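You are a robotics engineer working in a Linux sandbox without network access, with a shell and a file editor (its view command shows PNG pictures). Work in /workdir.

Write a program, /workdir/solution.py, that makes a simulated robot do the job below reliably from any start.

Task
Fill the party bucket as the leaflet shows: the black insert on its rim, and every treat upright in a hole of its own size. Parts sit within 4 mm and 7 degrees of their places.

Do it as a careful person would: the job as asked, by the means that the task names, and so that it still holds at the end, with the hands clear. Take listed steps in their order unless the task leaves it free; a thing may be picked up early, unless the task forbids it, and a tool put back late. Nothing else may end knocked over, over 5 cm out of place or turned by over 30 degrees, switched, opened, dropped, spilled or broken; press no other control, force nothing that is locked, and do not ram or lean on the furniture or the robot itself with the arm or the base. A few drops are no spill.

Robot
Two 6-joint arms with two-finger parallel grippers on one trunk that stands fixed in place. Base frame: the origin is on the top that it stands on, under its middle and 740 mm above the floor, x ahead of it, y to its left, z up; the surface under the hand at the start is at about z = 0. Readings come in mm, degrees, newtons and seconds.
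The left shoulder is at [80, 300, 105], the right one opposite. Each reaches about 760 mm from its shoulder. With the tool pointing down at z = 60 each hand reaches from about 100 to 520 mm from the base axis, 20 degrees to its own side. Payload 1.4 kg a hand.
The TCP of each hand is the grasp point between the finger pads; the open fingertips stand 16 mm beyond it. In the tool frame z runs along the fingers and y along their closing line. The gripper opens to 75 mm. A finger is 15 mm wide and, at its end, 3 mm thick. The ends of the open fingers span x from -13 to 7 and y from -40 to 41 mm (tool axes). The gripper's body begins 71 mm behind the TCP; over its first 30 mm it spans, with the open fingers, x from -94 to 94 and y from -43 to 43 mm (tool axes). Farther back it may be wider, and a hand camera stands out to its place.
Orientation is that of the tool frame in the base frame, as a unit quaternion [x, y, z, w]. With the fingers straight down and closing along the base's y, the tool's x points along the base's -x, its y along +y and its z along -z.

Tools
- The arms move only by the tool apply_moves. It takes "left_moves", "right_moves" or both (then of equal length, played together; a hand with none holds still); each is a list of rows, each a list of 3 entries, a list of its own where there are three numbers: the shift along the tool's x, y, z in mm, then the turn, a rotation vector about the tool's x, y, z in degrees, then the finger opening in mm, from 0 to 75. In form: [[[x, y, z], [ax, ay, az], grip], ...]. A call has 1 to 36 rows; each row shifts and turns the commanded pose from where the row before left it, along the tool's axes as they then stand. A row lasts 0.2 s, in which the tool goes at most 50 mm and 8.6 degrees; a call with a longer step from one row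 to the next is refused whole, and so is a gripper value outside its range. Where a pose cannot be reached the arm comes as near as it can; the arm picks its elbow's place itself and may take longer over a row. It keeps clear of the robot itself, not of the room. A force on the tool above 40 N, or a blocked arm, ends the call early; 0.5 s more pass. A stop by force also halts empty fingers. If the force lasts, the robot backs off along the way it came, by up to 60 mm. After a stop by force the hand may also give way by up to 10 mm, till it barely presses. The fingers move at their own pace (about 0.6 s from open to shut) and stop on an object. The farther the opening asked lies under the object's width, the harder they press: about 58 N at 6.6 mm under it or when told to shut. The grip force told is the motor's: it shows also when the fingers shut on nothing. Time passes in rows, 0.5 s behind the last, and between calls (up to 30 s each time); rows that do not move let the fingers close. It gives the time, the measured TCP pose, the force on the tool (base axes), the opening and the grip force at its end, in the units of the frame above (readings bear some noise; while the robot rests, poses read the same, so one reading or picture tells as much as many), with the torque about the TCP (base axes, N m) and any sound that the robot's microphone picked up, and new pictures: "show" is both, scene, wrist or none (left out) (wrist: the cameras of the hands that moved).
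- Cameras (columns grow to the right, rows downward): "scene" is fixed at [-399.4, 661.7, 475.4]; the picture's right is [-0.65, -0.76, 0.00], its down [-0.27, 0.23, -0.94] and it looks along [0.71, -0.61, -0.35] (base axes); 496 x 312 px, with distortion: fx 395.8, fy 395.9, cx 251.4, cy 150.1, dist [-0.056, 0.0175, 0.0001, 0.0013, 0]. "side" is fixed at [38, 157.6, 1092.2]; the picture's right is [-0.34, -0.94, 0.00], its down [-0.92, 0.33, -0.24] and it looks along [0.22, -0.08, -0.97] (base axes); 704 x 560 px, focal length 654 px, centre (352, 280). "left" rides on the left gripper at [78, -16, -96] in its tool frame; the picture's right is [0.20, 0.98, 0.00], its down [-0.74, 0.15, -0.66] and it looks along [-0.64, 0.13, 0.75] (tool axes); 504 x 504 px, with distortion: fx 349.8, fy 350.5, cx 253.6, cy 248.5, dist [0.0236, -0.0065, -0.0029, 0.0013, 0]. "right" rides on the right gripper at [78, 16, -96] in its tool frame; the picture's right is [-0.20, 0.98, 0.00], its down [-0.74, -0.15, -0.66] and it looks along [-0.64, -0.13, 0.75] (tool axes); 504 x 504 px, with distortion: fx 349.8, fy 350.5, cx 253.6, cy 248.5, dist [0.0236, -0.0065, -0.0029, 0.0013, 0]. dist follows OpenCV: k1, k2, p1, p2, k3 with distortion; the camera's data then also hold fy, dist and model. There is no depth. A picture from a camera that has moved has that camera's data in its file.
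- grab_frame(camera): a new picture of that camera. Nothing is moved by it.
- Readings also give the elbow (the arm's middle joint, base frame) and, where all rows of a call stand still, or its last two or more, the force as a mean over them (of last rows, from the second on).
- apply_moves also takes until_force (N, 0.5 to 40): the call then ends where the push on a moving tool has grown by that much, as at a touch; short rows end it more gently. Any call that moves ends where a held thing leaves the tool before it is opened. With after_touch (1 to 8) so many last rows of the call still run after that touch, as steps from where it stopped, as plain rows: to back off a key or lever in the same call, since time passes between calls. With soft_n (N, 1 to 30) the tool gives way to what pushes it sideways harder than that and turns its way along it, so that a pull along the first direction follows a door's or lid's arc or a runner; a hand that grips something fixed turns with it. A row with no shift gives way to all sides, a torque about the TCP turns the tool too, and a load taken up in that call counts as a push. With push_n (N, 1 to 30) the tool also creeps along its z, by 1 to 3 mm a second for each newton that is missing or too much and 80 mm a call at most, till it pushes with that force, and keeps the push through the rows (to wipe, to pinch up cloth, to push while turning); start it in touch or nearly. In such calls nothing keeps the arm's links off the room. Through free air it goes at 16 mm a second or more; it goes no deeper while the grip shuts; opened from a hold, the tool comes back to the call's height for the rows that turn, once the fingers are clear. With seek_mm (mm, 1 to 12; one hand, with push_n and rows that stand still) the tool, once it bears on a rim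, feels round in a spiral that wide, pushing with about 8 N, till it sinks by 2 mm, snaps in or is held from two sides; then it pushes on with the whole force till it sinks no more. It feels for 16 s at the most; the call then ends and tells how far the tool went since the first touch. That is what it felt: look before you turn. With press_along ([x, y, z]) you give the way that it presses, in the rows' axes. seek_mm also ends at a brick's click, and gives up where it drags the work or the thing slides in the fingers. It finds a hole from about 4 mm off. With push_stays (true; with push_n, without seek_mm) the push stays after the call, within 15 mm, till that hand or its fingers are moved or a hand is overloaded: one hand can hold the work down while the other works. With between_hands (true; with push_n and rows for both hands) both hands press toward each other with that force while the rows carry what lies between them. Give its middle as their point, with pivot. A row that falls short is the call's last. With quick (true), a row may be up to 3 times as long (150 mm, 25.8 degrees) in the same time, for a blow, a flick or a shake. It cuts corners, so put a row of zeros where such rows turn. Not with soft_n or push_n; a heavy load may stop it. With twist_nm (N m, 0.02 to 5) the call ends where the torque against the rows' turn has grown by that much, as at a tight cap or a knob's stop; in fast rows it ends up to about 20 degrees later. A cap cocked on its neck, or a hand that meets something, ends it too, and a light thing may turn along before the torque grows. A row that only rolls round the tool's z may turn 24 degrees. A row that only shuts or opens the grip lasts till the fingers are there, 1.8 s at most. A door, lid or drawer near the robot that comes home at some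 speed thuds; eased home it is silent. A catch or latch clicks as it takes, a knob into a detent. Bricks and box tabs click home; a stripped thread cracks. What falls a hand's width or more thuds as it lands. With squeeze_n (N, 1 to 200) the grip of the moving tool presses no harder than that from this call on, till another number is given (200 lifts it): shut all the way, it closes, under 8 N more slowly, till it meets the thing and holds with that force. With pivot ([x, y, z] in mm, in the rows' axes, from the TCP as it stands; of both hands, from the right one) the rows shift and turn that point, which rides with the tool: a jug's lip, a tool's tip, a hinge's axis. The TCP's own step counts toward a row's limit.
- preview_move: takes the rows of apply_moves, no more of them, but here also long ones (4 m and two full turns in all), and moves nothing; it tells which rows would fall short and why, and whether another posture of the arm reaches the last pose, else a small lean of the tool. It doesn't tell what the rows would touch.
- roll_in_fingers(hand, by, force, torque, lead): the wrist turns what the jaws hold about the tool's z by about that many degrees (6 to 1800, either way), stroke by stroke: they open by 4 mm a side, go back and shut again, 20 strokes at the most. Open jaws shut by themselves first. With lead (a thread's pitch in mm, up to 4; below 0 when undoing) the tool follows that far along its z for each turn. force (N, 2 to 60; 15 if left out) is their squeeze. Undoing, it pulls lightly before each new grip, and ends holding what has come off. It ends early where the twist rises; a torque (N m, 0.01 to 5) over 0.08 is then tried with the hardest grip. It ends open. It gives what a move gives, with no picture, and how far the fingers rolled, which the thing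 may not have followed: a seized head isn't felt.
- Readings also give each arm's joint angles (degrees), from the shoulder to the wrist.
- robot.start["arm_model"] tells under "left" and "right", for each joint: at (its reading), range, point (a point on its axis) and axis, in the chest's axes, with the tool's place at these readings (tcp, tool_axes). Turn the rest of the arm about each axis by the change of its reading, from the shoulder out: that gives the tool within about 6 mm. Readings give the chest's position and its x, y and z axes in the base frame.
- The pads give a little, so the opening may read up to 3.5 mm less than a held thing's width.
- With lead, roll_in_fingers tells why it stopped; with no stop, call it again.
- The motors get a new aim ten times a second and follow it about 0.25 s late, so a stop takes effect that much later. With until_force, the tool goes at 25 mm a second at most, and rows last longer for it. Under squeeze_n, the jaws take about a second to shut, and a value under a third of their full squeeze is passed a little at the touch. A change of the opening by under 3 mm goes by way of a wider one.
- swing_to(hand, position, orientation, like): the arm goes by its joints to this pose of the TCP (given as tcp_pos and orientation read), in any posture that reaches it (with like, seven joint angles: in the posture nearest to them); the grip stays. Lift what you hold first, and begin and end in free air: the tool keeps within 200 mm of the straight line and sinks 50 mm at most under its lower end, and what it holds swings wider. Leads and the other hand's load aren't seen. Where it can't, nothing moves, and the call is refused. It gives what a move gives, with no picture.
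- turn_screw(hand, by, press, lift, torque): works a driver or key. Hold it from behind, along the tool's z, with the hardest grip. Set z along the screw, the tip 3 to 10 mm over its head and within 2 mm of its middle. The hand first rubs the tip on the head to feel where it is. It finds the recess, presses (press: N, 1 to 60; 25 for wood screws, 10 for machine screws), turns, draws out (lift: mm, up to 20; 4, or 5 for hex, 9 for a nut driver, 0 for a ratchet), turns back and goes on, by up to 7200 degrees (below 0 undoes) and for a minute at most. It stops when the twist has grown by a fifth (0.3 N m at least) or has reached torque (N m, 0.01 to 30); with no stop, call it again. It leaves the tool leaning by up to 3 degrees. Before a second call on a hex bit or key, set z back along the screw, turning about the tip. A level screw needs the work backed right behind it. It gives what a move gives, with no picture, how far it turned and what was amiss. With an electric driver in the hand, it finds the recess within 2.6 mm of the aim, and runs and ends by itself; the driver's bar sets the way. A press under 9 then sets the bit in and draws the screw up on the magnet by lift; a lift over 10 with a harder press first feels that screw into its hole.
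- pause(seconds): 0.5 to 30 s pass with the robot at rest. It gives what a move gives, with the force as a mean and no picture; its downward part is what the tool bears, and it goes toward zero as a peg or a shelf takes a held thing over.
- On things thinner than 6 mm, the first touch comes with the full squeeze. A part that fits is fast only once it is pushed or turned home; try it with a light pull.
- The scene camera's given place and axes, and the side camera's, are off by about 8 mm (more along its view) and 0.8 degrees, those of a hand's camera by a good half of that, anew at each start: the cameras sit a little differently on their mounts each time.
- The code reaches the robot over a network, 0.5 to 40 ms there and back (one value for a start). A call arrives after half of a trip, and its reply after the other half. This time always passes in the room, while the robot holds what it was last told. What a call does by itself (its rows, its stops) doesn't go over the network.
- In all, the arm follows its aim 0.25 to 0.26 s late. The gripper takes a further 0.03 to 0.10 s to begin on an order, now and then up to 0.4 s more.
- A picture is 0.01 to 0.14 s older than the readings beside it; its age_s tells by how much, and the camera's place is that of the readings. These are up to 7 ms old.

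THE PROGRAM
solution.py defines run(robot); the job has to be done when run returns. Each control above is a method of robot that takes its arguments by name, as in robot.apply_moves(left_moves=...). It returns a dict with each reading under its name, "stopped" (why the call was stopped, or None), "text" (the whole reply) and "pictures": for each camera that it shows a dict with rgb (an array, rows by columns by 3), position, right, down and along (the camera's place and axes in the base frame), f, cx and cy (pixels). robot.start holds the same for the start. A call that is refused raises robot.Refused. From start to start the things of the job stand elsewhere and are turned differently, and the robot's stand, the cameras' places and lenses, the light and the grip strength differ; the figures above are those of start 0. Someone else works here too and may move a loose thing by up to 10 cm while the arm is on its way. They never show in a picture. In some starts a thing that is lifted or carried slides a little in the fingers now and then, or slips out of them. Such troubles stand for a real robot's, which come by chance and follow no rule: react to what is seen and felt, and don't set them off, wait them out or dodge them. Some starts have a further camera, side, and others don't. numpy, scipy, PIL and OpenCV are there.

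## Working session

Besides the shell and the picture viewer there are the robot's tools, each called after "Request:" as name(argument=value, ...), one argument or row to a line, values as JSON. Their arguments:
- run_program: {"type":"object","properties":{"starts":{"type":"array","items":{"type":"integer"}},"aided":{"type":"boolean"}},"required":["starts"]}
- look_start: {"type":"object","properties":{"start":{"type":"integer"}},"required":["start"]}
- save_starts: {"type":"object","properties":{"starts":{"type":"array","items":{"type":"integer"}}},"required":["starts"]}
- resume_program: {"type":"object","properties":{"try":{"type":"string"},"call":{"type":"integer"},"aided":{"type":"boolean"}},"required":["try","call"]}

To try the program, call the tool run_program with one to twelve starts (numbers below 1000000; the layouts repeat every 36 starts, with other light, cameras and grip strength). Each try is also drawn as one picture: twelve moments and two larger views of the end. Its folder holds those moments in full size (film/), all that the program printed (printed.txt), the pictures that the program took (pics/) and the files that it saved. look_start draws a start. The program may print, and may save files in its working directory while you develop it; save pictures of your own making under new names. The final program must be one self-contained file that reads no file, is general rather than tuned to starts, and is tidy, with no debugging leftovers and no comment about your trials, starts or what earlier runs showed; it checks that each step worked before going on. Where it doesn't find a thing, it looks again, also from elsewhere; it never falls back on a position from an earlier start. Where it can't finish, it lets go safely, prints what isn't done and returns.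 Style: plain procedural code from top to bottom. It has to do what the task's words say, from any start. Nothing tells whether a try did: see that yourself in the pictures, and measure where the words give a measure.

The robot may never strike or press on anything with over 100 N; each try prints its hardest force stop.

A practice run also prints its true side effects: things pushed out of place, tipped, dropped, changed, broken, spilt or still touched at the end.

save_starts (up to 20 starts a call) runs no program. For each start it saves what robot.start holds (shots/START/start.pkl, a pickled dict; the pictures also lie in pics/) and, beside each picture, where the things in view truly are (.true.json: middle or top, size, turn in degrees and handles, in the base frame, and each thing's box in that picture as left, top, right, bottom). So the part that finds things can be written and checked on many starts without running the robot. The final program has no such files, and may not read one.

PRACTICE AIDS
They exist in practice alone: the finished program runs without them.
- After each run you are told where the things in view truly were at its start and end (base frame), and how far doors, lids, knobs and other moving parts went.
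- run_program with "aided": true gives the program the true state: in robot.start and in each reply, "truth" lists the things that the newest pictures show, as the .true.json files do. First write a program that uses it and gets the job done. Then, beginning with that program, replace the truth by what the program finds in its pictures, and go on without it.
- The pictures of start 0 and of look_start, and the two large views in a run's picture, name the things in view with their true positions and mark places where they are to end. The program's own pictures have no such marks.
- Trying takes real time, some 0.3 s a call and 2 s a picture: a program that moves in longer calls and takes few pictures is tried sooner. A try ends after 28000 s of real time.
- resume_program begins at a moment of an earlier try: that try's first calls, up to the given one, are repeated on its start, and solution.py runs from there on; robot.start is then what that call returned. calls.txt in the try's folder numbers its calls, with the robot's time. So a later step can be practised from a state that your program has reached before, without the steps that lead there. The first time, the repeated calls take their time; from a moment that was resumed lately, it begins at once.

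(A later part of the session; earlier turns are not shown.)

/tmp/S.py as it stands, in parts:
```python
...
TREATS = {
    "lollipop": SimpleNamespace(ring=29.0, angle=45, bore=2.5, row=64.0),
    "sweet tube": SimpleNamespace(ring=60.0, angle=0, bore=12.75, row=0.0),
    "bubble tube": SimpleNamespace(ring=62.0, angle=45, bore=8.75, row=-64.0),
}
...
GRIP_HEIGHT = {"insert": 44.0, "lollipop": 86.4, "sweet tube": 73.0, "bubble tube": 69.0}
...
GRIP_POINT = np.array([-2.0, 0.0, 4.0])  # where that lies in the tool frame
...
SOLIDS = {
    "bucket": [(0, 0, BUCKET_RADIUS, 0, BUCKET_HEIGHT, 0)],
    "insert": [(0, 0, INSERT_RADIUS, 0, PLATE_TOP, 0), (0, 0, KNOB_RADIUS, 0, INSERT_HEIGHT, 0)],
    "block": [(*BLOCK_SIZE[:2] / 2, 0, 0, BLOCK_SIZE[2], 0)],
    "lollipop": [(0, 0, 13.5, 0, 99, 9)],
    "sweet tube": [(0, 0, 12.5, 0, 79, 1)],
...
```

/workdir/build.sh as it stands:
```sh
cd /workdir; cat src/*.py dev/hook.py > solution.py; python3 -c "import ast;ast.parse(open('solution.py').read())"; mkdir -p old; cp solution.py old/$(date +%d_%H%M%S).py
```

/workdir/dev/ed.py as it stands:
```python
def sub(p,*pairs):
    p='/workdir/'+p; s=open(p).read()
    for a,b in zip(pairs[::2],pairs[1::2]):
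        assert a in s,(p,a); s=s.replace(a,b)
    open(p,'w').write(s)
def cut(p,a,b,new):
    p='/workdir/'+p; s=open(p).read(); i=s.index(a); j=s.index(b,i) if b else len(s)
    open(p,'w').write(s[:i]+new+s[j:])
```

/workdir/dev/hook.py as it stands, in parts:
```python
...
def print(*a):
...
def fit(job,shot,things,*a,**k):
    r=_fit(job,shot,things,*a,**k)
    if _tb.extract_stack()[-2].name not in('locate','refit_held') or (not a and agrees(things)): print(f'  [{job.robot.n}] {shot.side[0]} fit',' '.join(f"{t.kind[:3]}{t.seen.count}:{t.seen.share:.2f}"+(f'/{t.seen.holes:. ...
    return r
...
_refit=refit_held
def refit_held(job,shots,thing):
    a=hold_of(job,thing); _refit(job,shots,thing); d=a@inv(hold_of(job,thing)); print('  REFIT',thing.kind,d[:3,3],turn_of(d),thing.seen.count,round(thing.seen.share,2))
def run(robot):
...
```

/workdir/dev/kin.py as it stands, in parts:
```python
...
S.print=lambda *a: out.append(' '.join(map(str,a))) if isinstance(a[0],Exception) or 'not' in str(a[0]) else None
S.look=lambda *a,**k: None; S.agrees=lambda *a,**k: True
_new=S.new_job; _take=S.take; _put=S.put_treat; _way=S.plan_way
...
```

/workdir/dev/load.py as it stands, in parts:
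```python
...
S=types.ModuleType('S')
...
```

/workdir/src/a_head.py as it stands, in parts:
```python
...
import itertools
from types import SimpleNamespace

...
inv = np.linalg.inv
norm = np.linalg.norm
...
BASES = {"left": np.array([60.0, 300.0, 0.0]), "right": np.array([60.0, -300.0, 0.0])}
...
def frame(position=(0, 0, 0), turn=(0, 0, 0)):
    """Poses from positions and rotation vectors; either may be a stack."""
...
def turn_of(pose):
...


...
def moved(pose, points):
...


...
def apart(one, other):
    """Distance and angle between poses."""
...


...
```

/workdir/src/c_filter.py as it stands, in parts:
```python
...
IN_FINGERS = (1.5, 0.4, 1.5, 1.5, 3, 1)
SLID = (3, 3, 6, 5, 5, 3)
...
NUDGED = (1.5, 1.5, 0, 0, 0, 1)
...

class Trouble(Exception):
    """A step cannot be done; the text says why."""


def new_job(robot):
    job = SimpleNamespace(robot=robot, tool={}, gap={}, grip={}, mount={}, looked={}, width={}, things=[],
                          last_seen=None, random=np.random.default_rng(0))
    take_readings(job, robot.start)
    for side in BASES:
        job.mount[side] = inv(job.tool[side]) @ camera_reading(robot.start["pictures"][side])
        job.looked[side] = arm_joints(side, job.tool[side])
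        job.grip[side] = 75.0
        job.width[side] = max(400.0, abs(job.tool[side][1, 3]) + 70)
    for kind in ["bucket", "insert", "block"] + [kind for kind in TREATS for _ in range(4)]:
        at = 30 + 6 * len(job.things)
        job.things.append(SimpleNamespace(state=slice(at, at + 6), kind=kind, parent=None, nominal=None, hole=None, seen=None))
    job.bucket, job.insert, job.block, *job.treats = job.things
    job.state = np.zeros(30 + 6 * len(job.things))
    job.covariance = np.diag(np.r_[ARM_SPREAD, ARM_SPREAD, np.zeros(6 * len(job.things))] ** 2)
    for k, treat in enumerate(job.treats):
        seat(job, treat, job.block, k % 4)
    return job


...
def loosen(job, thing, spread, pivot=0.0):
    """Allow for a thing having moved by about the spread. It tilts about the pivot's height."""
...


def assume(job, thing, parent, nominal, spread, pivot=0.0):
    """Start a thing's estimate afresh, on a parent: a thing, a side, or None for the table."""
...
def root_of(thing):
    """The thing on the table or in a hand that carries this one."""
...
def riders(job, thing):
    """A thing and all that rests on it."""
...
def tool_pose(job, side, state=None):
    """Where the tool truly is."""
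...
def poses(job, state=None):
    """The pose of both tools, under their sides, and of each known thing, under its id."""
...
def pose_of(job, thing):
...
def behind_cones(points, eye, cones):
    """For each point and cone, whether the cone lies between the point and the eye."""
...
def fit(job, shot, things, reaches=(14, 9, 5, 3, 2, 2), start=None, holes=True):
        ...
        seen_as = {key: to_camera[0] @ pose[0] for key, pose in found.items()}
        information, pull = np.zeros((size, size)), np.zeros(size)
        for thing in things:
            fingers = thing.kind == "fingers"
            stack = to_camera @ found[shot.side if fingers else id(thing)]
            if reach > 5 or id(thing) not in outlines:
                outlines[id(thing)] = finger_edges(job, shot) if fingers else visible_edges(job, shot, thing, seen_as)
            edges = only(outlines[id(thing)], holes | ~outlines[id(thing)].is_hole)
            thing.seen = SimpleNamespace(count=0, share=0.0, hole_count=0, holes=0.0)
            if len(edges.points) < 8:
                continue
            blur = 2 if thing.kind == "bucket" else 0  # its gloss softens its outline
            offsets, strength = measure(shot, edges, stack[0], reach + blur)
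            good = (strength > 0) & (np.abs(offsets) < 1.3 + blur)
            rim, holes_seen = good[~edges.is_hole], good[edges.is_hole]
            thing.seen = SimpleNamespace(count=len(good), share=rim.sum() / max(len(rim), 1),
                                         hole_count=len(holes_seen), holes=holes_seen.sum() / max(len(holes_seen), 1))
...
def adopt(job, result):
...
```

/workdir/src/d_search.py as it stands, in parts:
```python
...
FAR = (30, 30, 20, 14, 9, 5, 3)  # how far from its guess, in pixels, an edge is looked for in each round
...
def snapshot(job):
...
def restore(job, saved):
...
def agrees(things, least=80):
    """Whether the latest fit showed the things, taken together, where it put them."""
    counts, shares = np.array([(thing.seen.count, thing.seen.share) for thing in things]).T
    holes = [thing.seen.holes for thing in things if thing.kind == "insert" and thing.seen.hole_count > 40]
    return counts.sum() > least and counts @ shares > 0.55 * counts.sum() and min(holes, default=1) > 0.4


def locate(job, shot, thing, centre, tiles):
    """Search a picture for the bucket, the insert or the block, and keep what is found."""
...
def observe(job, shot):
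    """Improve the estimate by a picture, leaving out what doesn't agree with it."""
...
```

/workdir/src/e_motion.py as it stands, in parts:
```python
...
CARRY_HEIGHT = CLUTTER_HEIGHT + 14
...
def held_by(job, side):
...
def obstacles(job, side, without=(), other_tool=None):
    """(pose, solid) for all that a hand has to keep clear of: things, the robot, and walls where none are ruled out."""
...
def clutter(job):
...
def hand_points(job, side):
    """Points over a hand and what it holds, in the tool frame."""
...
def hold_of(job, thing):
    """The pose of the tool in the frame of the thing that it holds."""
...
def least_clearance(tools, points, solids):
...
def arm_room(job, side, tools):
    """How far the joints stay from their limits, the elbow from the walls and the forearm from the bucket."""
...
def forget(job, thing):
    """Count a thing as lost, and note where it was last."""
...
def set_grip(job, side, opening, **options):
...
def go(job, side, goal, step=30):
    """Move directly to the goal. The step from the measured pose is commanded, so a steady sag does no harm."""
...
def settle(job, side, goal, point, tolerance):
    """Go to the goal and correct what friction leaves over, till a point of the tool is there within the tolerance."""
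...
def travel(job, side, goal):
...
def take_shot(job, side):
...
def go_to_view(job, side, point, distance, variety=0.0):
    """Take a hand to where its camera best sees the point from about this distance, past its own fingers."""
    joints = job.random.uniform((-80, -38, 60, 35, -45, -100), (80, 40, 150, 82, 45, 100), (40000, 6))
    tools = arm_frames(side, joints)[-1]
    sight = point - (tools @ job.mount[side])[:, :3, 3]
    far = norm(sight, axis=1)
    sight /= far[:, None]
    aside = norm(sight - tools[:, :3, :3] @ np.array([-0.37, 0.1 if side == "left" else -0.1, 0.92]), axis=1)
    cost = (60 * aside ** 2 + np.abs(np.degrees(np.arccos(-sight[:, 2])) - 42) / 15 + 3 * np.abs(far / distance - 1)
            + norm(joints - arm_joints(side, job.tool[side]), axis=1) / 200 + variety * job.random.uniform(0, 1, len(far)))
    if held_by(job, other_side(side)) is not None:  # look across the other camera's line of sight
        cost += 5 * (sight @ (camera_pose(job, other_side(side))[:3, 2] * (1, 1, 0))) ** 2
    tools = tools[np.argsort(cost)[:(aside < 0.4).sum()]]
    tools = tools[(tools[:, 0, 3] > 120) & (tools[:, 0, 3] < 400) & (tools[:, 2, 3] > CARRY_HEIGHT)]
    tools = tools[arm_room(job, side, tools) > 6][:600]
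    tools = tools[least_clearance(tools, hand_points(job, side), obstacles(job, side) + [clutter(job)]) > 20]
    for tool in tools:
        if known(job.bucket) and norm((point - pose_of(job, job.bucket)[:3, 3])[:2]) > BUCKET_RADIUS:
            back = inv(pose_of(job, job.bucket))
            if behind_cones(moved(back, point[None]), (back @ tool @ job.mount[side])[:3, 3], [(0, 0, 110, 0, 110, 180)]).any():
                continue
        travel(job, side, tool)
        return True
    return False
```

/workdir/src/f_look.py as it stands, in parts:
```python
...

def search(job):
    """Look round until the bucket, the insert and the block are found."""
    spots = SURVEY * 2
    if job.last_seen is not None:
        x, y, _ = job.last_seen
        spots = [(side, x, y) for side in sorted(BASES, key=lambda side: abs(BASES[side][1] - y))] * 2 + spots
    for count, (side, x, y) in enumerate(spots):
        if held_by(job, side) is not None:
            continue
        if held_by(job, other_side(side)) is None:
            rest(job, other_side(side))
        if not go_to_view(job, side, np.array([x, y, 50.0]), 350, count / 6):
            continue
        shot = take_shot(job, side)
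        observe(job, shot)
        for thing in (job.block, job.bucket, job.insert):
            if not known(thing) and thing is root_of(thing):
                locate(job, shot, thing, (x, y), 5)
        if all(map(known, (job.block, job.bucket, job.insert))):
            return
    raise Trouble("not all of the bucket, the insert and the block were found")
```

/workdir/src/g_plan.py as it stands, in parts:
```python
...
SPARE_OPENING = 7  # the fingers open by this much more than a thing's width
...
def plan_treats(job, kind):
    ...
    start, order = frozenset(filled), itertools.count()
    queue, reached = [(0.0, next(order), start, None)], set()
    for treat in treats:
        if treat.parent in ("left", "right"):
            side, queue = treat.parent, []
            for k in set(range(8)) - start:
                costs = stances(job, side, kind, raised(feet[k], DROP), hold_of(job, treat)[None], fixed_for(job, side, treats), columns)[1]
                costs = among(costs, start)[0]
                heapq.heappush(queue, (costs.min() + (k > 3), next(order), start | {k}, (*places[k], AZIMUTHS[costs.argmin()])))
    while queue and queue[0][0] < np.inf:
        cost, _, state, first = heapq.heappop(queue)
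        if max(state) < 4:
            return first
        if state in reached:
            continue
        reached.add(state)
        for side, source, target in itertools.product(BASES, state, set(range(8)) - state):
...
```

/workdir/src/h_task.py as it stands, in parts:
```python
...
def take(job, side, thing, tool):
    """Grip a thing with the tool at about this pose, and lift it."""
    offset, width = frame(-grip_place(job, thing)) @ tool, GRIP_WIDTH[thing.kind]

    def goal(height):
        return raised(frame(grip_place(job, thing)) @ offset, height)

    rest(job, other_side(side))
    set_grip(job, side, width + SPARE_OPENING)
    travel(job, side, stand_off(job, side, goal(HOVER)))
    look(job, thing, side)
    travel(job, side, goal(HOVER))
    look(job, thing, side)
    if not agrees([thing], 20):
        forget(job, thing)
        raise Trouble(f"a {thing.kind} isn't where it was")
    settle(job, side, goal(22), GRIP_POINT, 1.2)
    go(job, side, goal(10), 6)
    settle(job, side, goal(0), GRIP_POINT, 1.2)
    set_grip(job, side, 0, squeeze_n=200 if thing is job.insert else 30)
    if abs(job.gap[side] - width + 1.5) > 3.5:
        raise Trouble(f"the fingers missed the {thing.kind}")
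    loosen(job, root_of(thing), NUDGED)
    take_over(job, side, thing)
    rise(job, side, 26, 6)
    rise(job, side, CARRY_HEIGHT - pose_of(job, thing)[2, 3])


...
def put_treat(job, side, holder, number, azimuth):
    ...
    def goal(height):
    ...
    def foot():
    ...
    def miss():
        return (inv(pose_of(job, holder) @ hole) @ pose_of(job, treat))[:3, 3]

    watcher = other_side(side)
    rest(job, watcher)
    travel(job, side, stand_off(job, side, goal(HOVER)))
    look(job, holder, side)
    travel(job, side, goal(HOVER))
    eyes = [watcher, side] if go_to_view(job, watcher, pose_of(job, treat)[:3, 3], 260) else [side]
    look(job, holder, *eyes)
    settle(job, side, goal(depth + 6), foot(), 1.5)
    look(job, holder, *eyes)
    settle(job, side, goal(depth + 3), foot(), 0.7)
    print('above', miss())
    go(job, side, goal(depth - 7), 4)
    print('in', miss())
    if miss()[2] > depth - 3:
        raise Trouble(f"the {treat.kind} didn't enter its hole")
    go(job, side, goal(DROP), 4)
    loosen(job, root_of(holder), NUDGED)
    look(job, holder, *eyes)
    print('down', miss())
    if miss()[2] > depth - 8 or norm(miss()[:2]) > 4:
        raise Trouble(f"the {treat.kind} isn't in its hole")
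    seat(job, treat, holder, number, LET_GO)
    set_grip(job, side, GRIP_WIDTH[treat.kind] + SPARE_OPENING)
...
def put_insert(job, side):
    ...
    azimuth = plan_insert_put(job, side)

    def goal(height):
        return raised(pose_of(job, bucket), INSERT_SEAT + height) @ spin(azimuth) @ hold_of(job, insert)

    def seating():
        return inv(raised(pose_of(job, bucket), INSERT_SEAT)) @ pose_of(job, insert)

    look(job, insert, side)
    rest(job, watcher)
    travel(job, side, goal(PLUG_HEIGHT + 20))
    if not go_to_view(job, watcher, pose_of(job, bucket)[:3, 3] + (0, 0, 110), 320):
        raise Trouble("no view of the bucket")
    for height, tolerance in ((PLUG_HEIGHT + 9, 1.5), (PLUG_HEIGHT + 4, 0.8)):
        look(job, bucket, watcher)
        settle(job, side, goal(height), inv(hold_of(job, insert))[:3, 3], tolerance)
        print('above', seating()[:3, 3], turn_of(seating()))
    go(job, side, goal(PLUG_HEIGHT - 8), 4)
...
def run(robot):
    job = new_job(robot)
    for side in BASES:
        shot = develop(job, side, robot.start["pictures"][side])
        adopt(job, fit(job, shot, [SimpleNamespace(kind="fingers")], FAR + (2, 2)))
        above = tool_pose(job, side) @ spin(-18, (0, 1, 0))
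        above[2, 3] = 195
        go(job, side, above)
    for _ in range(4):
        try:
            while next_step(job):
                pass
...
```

View /tmp/v1.png

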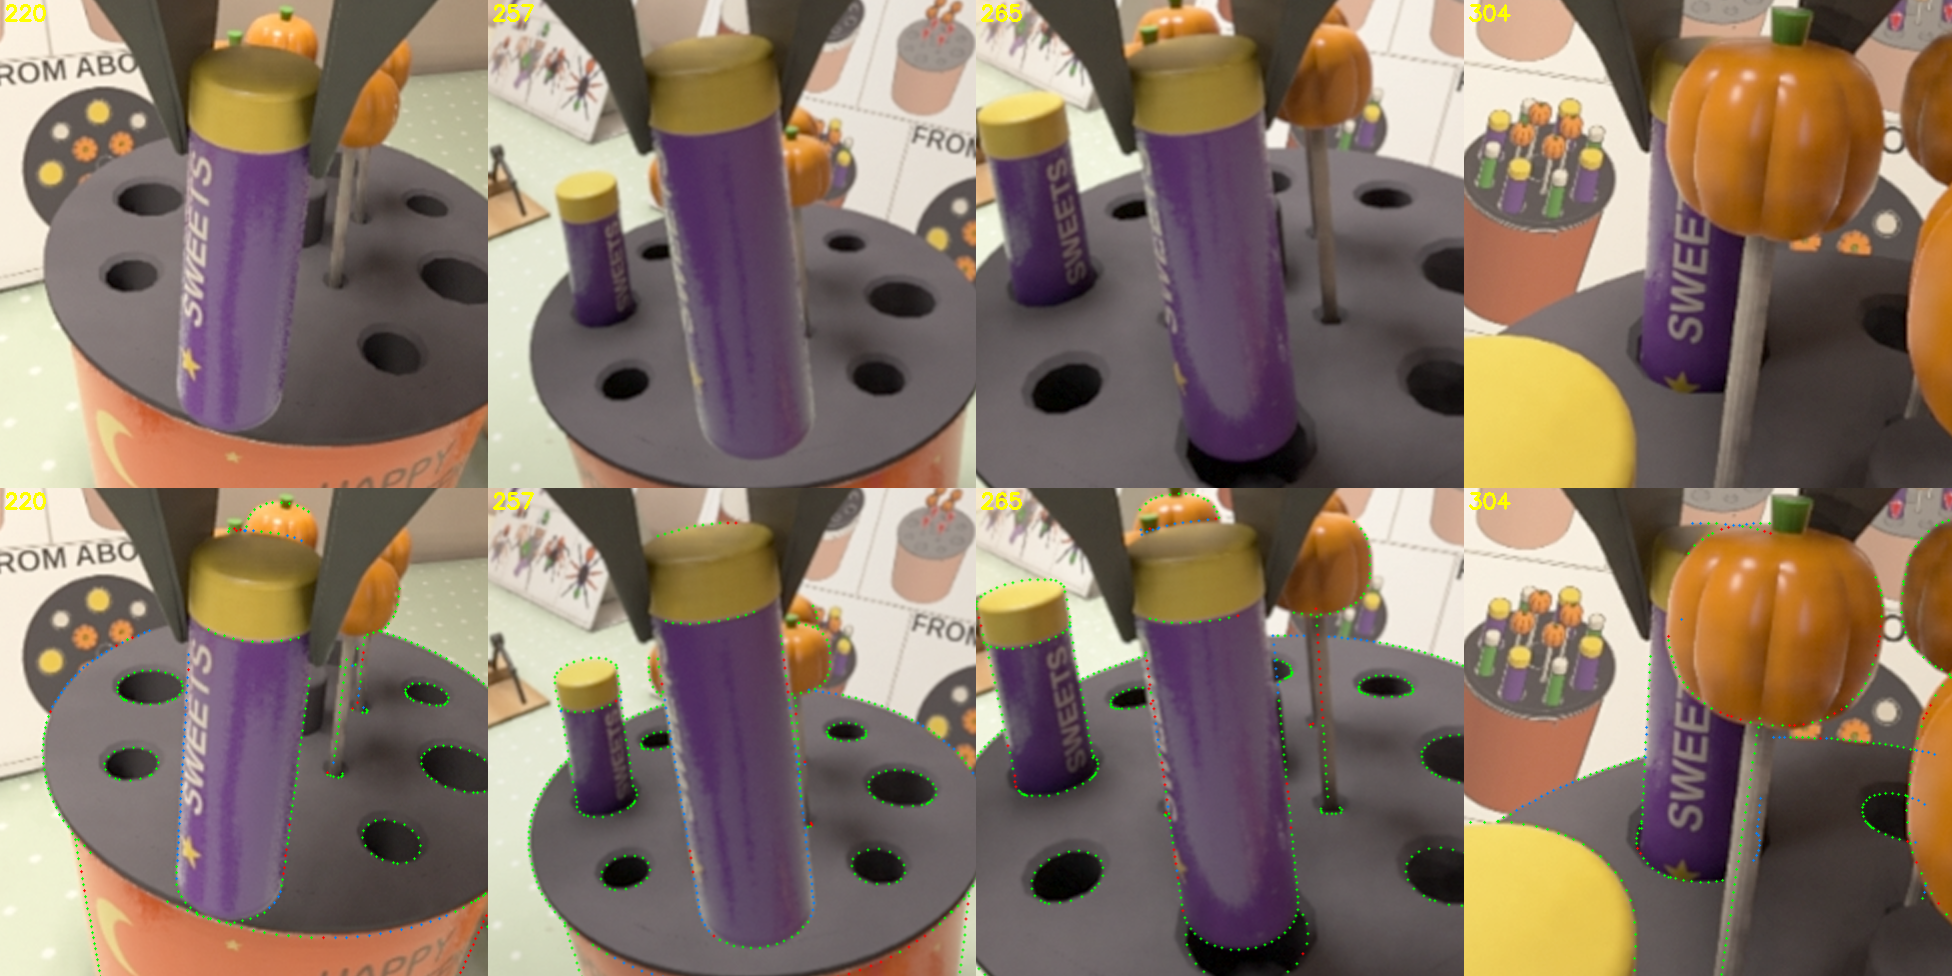

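View /tmp/v.png

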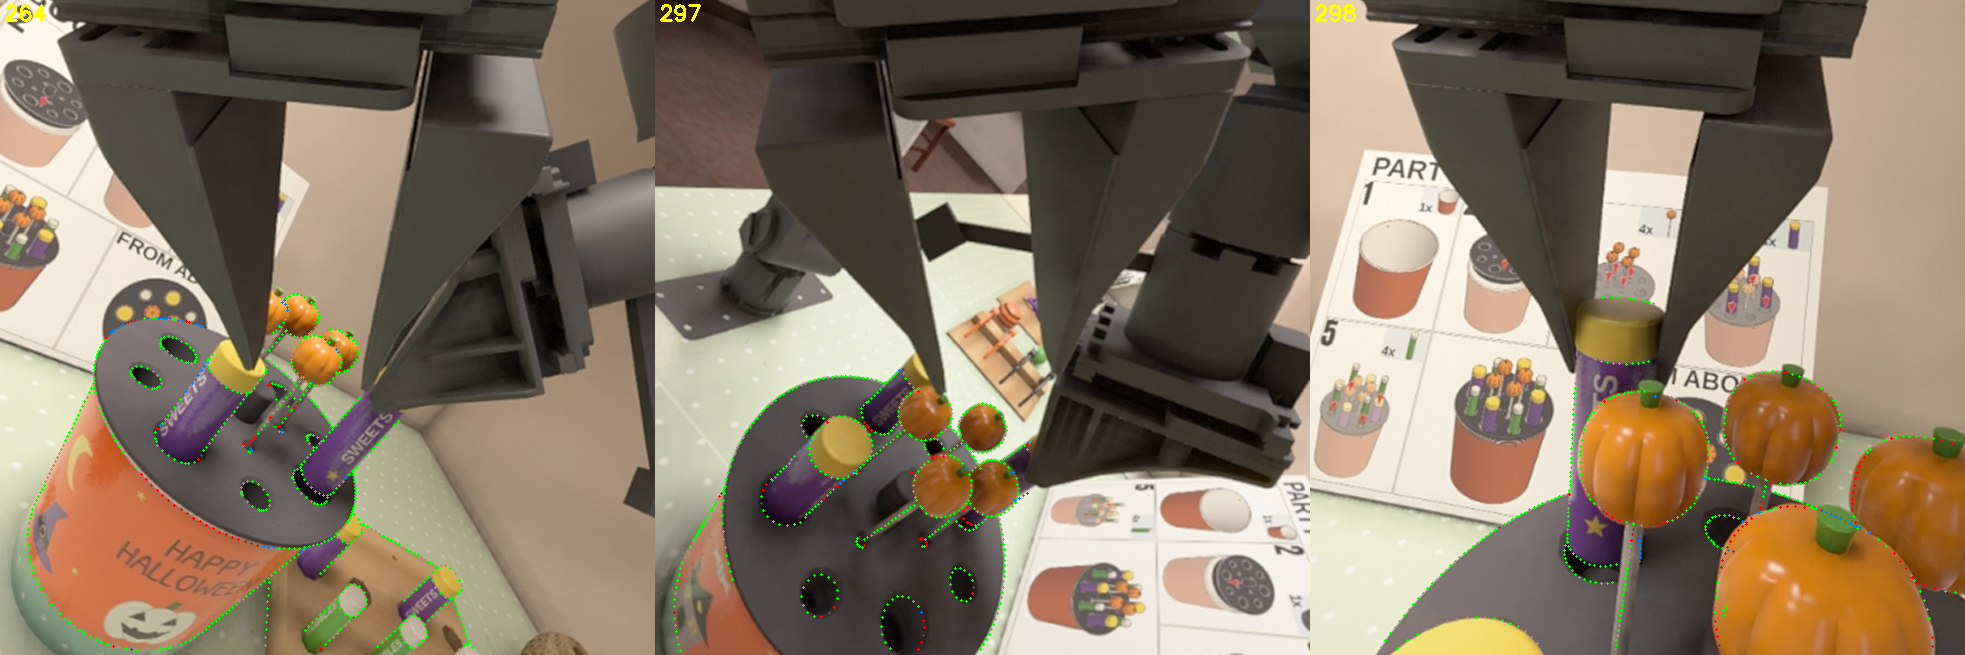

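```bash
cd /workdir/dev; export OMP_NUM_THREADS=1 OPENBLAS_NUM_THREADS=1; python3 - <<'EOF'
from ed import *
cut('src/e_motion.py','    tools = tools[np.argsort(cost)[:(aside < 0.4).sum()]]',None,'''    best = np.flatnonzero((aside < 0.4) & (tools[:, 0, 3] > 120) & (tools[:, 0, 3] < 400) & (tools[:, 2, 3] > CARRY_HEIGHT))
    best = best[arm_room(job, side, tools[best]) > 6]
    best = best[np.argsort(cost[best])[:600]]
    best = best[least_clearance(tools[best], hand_points(job, side), obstacles(job, side) + [clutter(job)]) > 20]
    found = poses(job)
    for thing, height in itertools.product(filter(known, job.things), (0, 25)):
        _, _, radius, low, high, _ = SOLIDS[thing.kind][0]
        ends = moved(inv(found[id(thing)]), np.vstack([point + (0, 0, height), eyes[best]]))
        cost[best] += behind_cones(ends[1:], ends[0], [(0, 0, radius + 3, low, radius + 3, high)])[:, 0]
    if len(best):
        travel(job, side, tools[best[cost[best].argmin()]])
    return len(best) > 0


''')
sub('src/e_motion.py','''    sight = point - (tools @ job.mount[side])[:, :3, 3]
    far = norm(sight, axis=1)
    sight /= far[:, None]
''','''    eyes = (tools @ job.mount[side])[:, :3, 3]
    far = norm(point - eyes, axis=1)
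    sight = (point - eyes) / far[:, None]
''')
sub('src/c_filter.py','thing.seen = SimpleNamespace(count=0, share=0.0, hole_count=0, holes=0.0)','thing.seen = UNSEEN',
'''class Trouble(''','''UNSEEN = SimpleNamespace(count=0, share=0.0, hole_count=0, holes=0.0)


class Trouble(''','hole=None, seen=None))','hole=None, seen=UNSEEN))','last_seen=None,','last_seen=None, failed=Counter(),')
sub('src/a_head.py','from types','from collections import Counter\nfrom types')
sub('src/d_search.py','''    return counts.sum() > least and counts @ shares > 0.55 * counts.sum() and min(holes, default=1) > 0.4
''','''    enough = 0.4 if things[0].kind in TREATS else 0.55
    return counts.sum() > least and counts @ shares > enough * counts.sum() and min(holes, default=1) > 0.4
''')
cut('src/f_look.py','def refit_held(','def search(job)','''def support(job, shots, thing, reaches):
    """Fit a thing to the pictures. Gives how many points of its outline they show, and how many they should."""
    shown = count = 0
    for shot in shots:
        adopt(job, fit(job, shot, [thing], reaches))
        shown, count = shown + thing.seen.count * thing.seen.share, count + thing.seen.count
    return shown, count


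def refit_held(job, shots, thing):
    """Find out whether a thing has slid in the fingers, and how."""
    side, nominal, saved = thing.parent, inv(hold_of(job, thing)), snapshot(job)
    shown, count = support(job, shots, thing, (3, 2))
    restore(job, saved)
    if shown > 0.8 * count or count < 50:
        return
    results = [(1.15 * shown + 8, saved)]
    for angle in (0, -8, 8, -16, 16, -25, 25, -35, 35):
        assume(job, thing, side, frame(GRIP_POINT, (0, angle, 0)) @ frame(-GRIP_POINT) @ nominal, SLID, GRIP_HEIGHT[thing.kind])
        results.append((support(job, shots, thing, FAR + (2, 2))[0] - abs(angle) / 5, snapshot(job)))
        restore(job, saved)
    restore(job, max(results, key=lambda result: result[0])[1])


def look(job, thing, *sides):
    """Take pictures with these hands and make sure by them of where a thing is. Gives the pictures."""
    shots, root = [take_shot(job, side) for side in sides], root_of(thing)
    in_place = root.parent is not None
    for shot in shots:
        observe(job, shot)
        in_place |= agrees(riders(job, root), 60)
    if not in_place:
        before = pose_of(job, root)
        if not any(locate(job, shot, root, before[:3, 3], 3) for shot in shots):
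            forget(job, root)
            raise Trouble(f"the {root.kind} isn't where it was")
        if apart(before, pose_of(job, root))[0] > 12:
            raise Trouble(f"the {root.kind} has been moved")
    return shots


def is_missing(job, shots, treat):
    """Whether the pictures show the place of a treat, and no treat there."""
    saved = snapshot(job)
    shown, count = support(job, shots, treat, (5, 3, 2))
    restore(job, saved)
    return count > 25 and shown < 0.35 * count


''')
sub('src/h_task.py','''    look(job, thing, side)
    if not agrees([thing], 20):
''','''    if is_missing(job, look(job, thing, side), thing):
''','''    look(job, holder, *eyes)
    settle(job, side, goal(depth + 6), foot(), 1.5)
    look(job, holder, *eyes)
''','''    refit_held(job, look(job, holder, *eyes), treat)
    settle(job, side, goal(depth + 6), foot(), 1.5)
    refit_held(job, look(job, holder, *eyes), treat)
''','''    go(job, side, goal(depth - 7), 4)
    print('in', miss())
    if miss()[2] > depth - 3:
''','''    go(job, side, goal(depth - 11), 4)
    print('in', miss())
    if miss()[2] > depth - 6:
        job.failed[side, holder.kind, treat.kind, number] += 1
        loosen(job, treat, IN_FINGERS, GRIP_HEIGHT[treat.kind])
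        loosen(job, root_of(holder), NUDGED)
''','''    look(job, holder, *eyes)
    print('seated', job.state[treat.state], treat.seen.count, treat.seen.share)
    if not agrees([treat], 20):
''','''    if is_missing(job, look(job, holder, *eyes), treat):
''','''    look(job, insert, side)
''','''    refit_held(job, look(job, insert, side), insert)
''','for _ in range(4):\n        try:','for _ in range(8):\n        try:',
'''            for side in BASES:
                if tool_pose(job, side)[2, 3] < 300:
''','''            if 'left the' in str(trouble):
                for side in BASES:
                    take_shot(job, side)
                return
            for side in BASES:
                if held_by(job, side) is None and job.grip[side] == 0:
                    set_grip(job, side, max(job.gap[side], 27) + SPARE_OPENING)
                if tool_pose(job, side)[2, 3] < 300:
''')
sub('src/g_plan.py','''(costs.min() + (k > 3), next''','''(costs.min() + 3 * (k > 3) + job.failed[side, places[k][0].kind, kind, places[k][1]], next''')
sub('dev/hook.py',"print('  REFIT',thing.kind,d[:3,3],turn_of(d),thing.seen.count,round(thing.seen.share,2))","\n    if norm(d[:3,3])>.01: print('  REFIT',job.robot.n,thing.kind,d[:3,3],turn_of(d),thing.seen.count,round(thing.seen.share,2))","not in('locate','refit_held') or (not a and agrees(things)):","not in('locate','support') or (not a and agrees(things)):")
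sub('dev/kin.py','S.look=lambda *a,**k: None;','S.look=lambda *a,**k: []; S.refit_held=lambda *a: None;')
EOF
cat > sm.sh <<'EOF'
# sm.sh run : short story of a try
grep -v " fit " /workdir/runs/$1/dbg.txt | sed 's/(array(\[[^]]*\]), .lean., \([0-9]*\), array.*/L\1/; s/\.\([0-9]\)[0-9]/.\1/g; s/  */ /g' | cut -c1-150 | awk '{ if ($0 ~ /^(above|in |down|seated)/ || $0 ~ /put_/) printf " | %s", $0; else printf "\n%s", $0 }'; echo
EOF
cd ..; sh build.sh; cd dev; python3 kin.py 12
```

```text
12 12 calls 276 rows 1410 stops 4 slow 1.9 cpu 27 ri25 rl30 rl30 rl50 rl35 rs30 rs25 rs50 rs30 lb50 rb30 rb25 rb50
```

Request:
run_program(
  starts=[0,17,5,10],
  aided=true,
)

```text
start 0: the program ran to its end; ended at 725 s after 486 calls; force stops 0; side effects: party bubbles is still touched; picture: runs/018_start0/film.png
truly, at the start (base frame, mm): party bucket middle [310.0, 128.0, 72.0], turned 179.0 degrees; treat insert middle [261.0, 354.0, 25.0], turned -80.0 degrees; sweet tube middle [325.0, -22.0, 45.0], turned 46.0 degrees; sweet tube middle [313.0, -79.0, 45.0], turned 83.0 degrees; sweet tube middle [302.0, -136.0, 45.0], turned 120.0 degrees; sweet tube middle [290.0, -192.0, 45.0], turned 157.0 degrees; bubble tube middle [262.0, -9.0, 43.0], turned -102.0 degrees; bubble tube middle [251.0, -66.0, 43.0], turned -65.0 degrees; bubble tube middle [239.0, -123.0, 43.0], turned -28.0 degrees; bubble tube middle [227.0, -180.0, 43.0], turned 9.0 degrees; pumpkin lollipop middle [387.0, -36.0, 54.0], turned -166.0 degrees; pumpkin lollipop middle [377.0, -93.0, 54.0], turned -129.0 degrees; pumpkin lollipop middle [366.0, -149.0, 54.0], turned -92.0 degrees; pumpkin lollipop middle [355.0, -205.0, 54.0], turned -55.0 degrees; ball of twine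 middle [271.0, -342.0, 36.0], turned -78.0 degrees; leaflet middle [581.0, 288.0, 133.0], turned -86.0 degrees
truly, at the end (base frame, mm): party bucket middle [363.0, 120.0, 72.0], turned -179.0 degrees; treat insert middle [362.0, 119.0, 144.0], turned -128.0 degrees; sweet tube middle [410.0, 83.0, 163.0], turned 35.0 degrees; sweet tube middle [399.0, 167.0, 163.0], turned 140.0 degrees; sweet tube middle [315.0, 157.0, 163.0], turned 153.0 degrees; sweet tube middle [326.0, 72.0, 163.0], turned 154.0 degrees; bubble tube middle [300.0, 112.0, 161.0], turned -135.0 degrees; bubble tube middle [299.0, -295.0, 343.0], turned -155.0 degrees; bubble tube middle [239.0, -123.0, 43.0], turned -28.0 degrees; bubble tube middle [227.0, -180.0, 43.0], turned 9.0 degrees; pumpkin lollipop middle [359.0, 150.0, 173.0], turned -147.0 degrees; pumpkin lollipop middle [389.0, 122.0, 173.0], turned -110.0 degrees; pumpkin lollipop middle [332.0, 114.0, 173.0], turned -27.0 degrees; pumpkin lollipop middle [365.0, 92.0, 173.0], turned -21.0 degrees; ball of twine middle [271.0, -342.0, 36.0], turned -78.0 degrees; treat block middle [307.0, -107.0, 13.0], turned -102.0 degrees

start 17: the program ran to its end; ended at 799 s after 476 calls; force stops 0; side effects: party bubbles is still touched; picture: runs/018_start17/film.png
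truly, at the start (base frame, mm): party bucket middle [276.0, -185.0, 72.0], turned 172.0 degrees; treat insert middle [211.0, 60.0, 25.0], turned -45.0 degrees; sweet tube middle [294.0, -335.0, 45.0], turned 53.0 degrees; sweet tube middle [289.0, -393.0, 45.0], turned 90.0 degrees; sweet tube middle [284.0, -451.0, 45.0], turned 127.0 degrees; sweet tube middle [280.0, -509.0, 45.0], turned 164.0 degrees; bubble tube middle [230.0, -330.0, 43.0], turned -95.0 degrees; bubble tube middle [225.0, -388.0, 43.0], turned -58.0 degrees; bubble tube middle [221.0, -446.0, 43.0], turned -21.0 degrees; bubble tube middle [216.0, -503.0, 43.0], turned 16.0 degrees; pumpkin lollipop middle [357.0, -342.0, 54.0], turned -159.0 degrees; pumpkin lollipop middle [354.0, -400.0, 54.0], turned -122.0 degrees; pumpkin lollipop middle [350.0, -457.0, 54.0], turned -85.0 degrees; pumpkin lollipop middle [345.0, -514.0, 54.0], turned -48.0 degrees; long leg middle [369.0, 306.0, 37.0], turned -90.0 degrees; long leg middle [323.0, 306.0, 37.0], turned -90.0 degrees
truly, at the end (base frame, mm): party bucket middle [274.0, -188.0, 72.0], turned 172.0 degrees; treat insert middle [274.0, -189.0, 144.0], turned -81.0 degrees; sweet tube middle [283.0, -248.0, 163.0], turned 91.0 degrees; sweet tube middle [214.0, -199.0, 163.0], turned 142.0 degrees; sweet tube middle [264.0, -130.0, 163.0], turned -143.0 degrees; sweet tube middle [333.0, -180.0, 163.0], turned -144.0 degrees; bubble tube middle [310.0, -139.0, 161.0], turned -66.0 degrees; bubble tube middle [300.0, -302.0, 341.0], turned -78.0 degrees; bubble tube middle [223.0, -153.0, 161.0], turned 53.0 degrees; bubble tube middle [238.0, -239.0, 161.0], turned 113.0 degrees; pumpkin lollipop middle [252.0, -173.0, 173.0], turned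 -144.0 degrees; pumpkin lollipop middle [258.0, -211.0, 173.0], turned -78.0 degrees; pumpkin lollipop middle [297.0, -206.0, 173.0], turned -41.0 degrees; pumpkin lollipop middle [292.0, -164.0, 173.0], turned -10.0 degrees; long leg middle [323.0, 306.0, 37.0], turned -90.0 degrees; short leg middle [277.0, 314.0, 35.0], turned -90.0 degrees

start 5: the program ran to its end; ended at 760 s after 465 calls; force stops 0; side effects: party bubbles is still touched; picture: runs/018_start5/film.png
truly, at the start (base frame, mm): party bucket middle [271.0, 119.0, 72.0], turned -163.0 degrees; treat insert middle [334.0, 400.0, 25.0], turned -90.0 degrees; sweet tube middle [191.0, -39.0, 45.0], turned 51.0 degrees; sweet tube middle [184.0, -96.0, 45.0], turned 88.0 degrees; sweet tube middle [177.0, -154.0, 45.0], turned 125.0 degrees; sweet tube middle [170.0, -211.0, 45.0], turned 162.0 degrees; bubble tube middle [128.0, -31.0, 43.0], turned -97.0 degrees; bubble tube middle [121.0, -88.0, 43.0], turned -60.0 degrees; bubble tube middle [113.0, -146.0, 43.0], turned -23.0 degrees; bubble tube middle [106.0, -203.0, 43.0], turned 14.0 degrees; pumpkin lollipop middle [254.0, -48.0, 54.0], turned -161.0 degrees; pumpkin lollipop middle [248.0, -106.0, 54.0], turned -124.0 degrees; pumpkin lollipop middle [242.0, -163.0, 54.0], turned -87.0 degrees; pumpkin lollipop middle [235.0, -219.0, 54.0], turned -50.0 degrees; ball of twine middle [285.0, -359.0, 36.0], turned -106.0 degrees; leaflet middle [612.0, 366.0, 133.0], turned -87.0 degrees
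truly, at the end (base frame, mm): party bucket middle [271.0, 120.0, 72.0], turned -163.0 degrees; treat insert middle [270.0, 120.0, 144.0], turned -143.0 degrees; sweet tube middle [234.0, 168.0, 163.0], turned 80.0 degrees; sweet tube middle [305.0, 72.0, 163.0], turned 101.0 degrees; sweet tube middle [317.0, 156.0, 163.0], turned -176.0 degrees; sweet tube middle [222.0, 84.0, 163.0], turned -147.0 degrees; bubble tube middle [261.0, 58.0, 161.0], turned -158.0 degrees; bubble tube middle [303.0, 295.0, 350.0], turned 27.0 degrees; bubble tube middle [279.0, 181.0, 161.0], turned -18.0 degrees; bubble tube middle [209.0, 128.0, 161.0], turned 102.0 degrees; pumpkin lollipop middle [301.0, 115.0, 173.0], turned -140.0 degrees; pumpkin lollipop middle [243.0, 123.0, 173.0], turned -103.0 degrees; pumpkin lollipop middle [272.0, 148.0, 173.0], turned -59.0 degrees; pumpkin lollipop middle [266.0, 93.0, 173.0], turned -59.0 degrees; ball of twine middle [285.0, -359.0, 36.0], turned -106.0 degrees; treat block middle [180.0, -125.0, 13.0], turned -97.0 degrees

start 10: the program ran to its end; ended at 190 s after 111 calls; force stops 0; side effects: treat insert is still touched; picture: runs/018_start10/film.png
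truly, at the start (base frame, mm): party bucket middle [241.0, 76.0, 72.0], turned 149.0 degrees; treat insert middle [258.0, 378.0, 25.0], turned -78.0 degrees; sweet tube middle [263.0, -43.0, 45.0], turned 64.0 degrees; sweet tube middle [269.0, -101.0, 45.0], turned 101.0 degrees; sweet tube middle [274.0, -159.0, 45.0], turned 138.0 degrees; sweet tube middle [280.0, -217.0, 45.0], turned 175.0 degrees; bubble tube middle [199.0, -50.0, 43.0], turned -84.0 degrees; bubble tube middle [205.0, -107.0, 43.0], turned -47.0 degrees; bubble tube middle [210.0, -165.0, 43.0], turned -10.0 degrees; bubble tube middle [216.0, -223.0, 43.0], turned 27.0 degrees; pumpkin lollipop middle [327.0, -39.0, 54.0], turned -148.0 degrees; pumpkin lollipop middle [333.0, -97.0, 54.0], turned -111.0 degrees; pumpkin lollipop middle [340.0, -153.0, 54.0], turned -75.0 degrees; pumpkin lollipop middle [345.0, -210.0, 54.0], turned -38.0 degrees; leaflet middle [547.0, 233.0, 133.0], turned -98.0 degrees; ball of twine middle [232.0, -313.0, 36.0], turned -87.0 degrees
truly, at the end (base frame, mm): party bucket middle [245.0, 72.0, 72.0], turned 149.0 degrees; treat insert middle [327.0, 315.0, 350.0], turned -114.0 degrees; sweet tube middle [263.0, -43.0, 45.0], turned 64.0 degrees; sweet tube middle [269.0, -101.0, 45.0], turned 101.0 degrees; sweet tube middle [274.0, -159.0, 45.0], turned 138.0 degrees; sweet tube middle [280.0, -217.0, 45.0], turned 175.0 degrees; bubble tube middle [199.0, -50.0, 43.0], turned -84.0 degrees; bubble tube middle [205.0, -107.0, 43.0], turned -47.0 degrees; bubble tube middle [210.0, -165.0, 43.0], turned -10.0 degrees; bubble tube middle [216.0, -223.0, 43.0], turned 27.0 degrees; pumpkin lollipop middle [327.0, -39.0, 54.0], turned -148.0 degrees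; pumpkin lollipop middle [333.0, -97.0, 54.0], turned -111.0 degrees; pumpkin lollipop middle [340.0, -153.0, 54.0], turned -75.0 degrees; pumpkin lollipop middle [345.0, -210.0, 54.0], turned -38.0 degrees; ball of twine middle [232.0, -313.0, 36.0], turned -87.0 degrees; leaflet middle [547.0, 233.0, 133.0], turned -98.0 degrees
```

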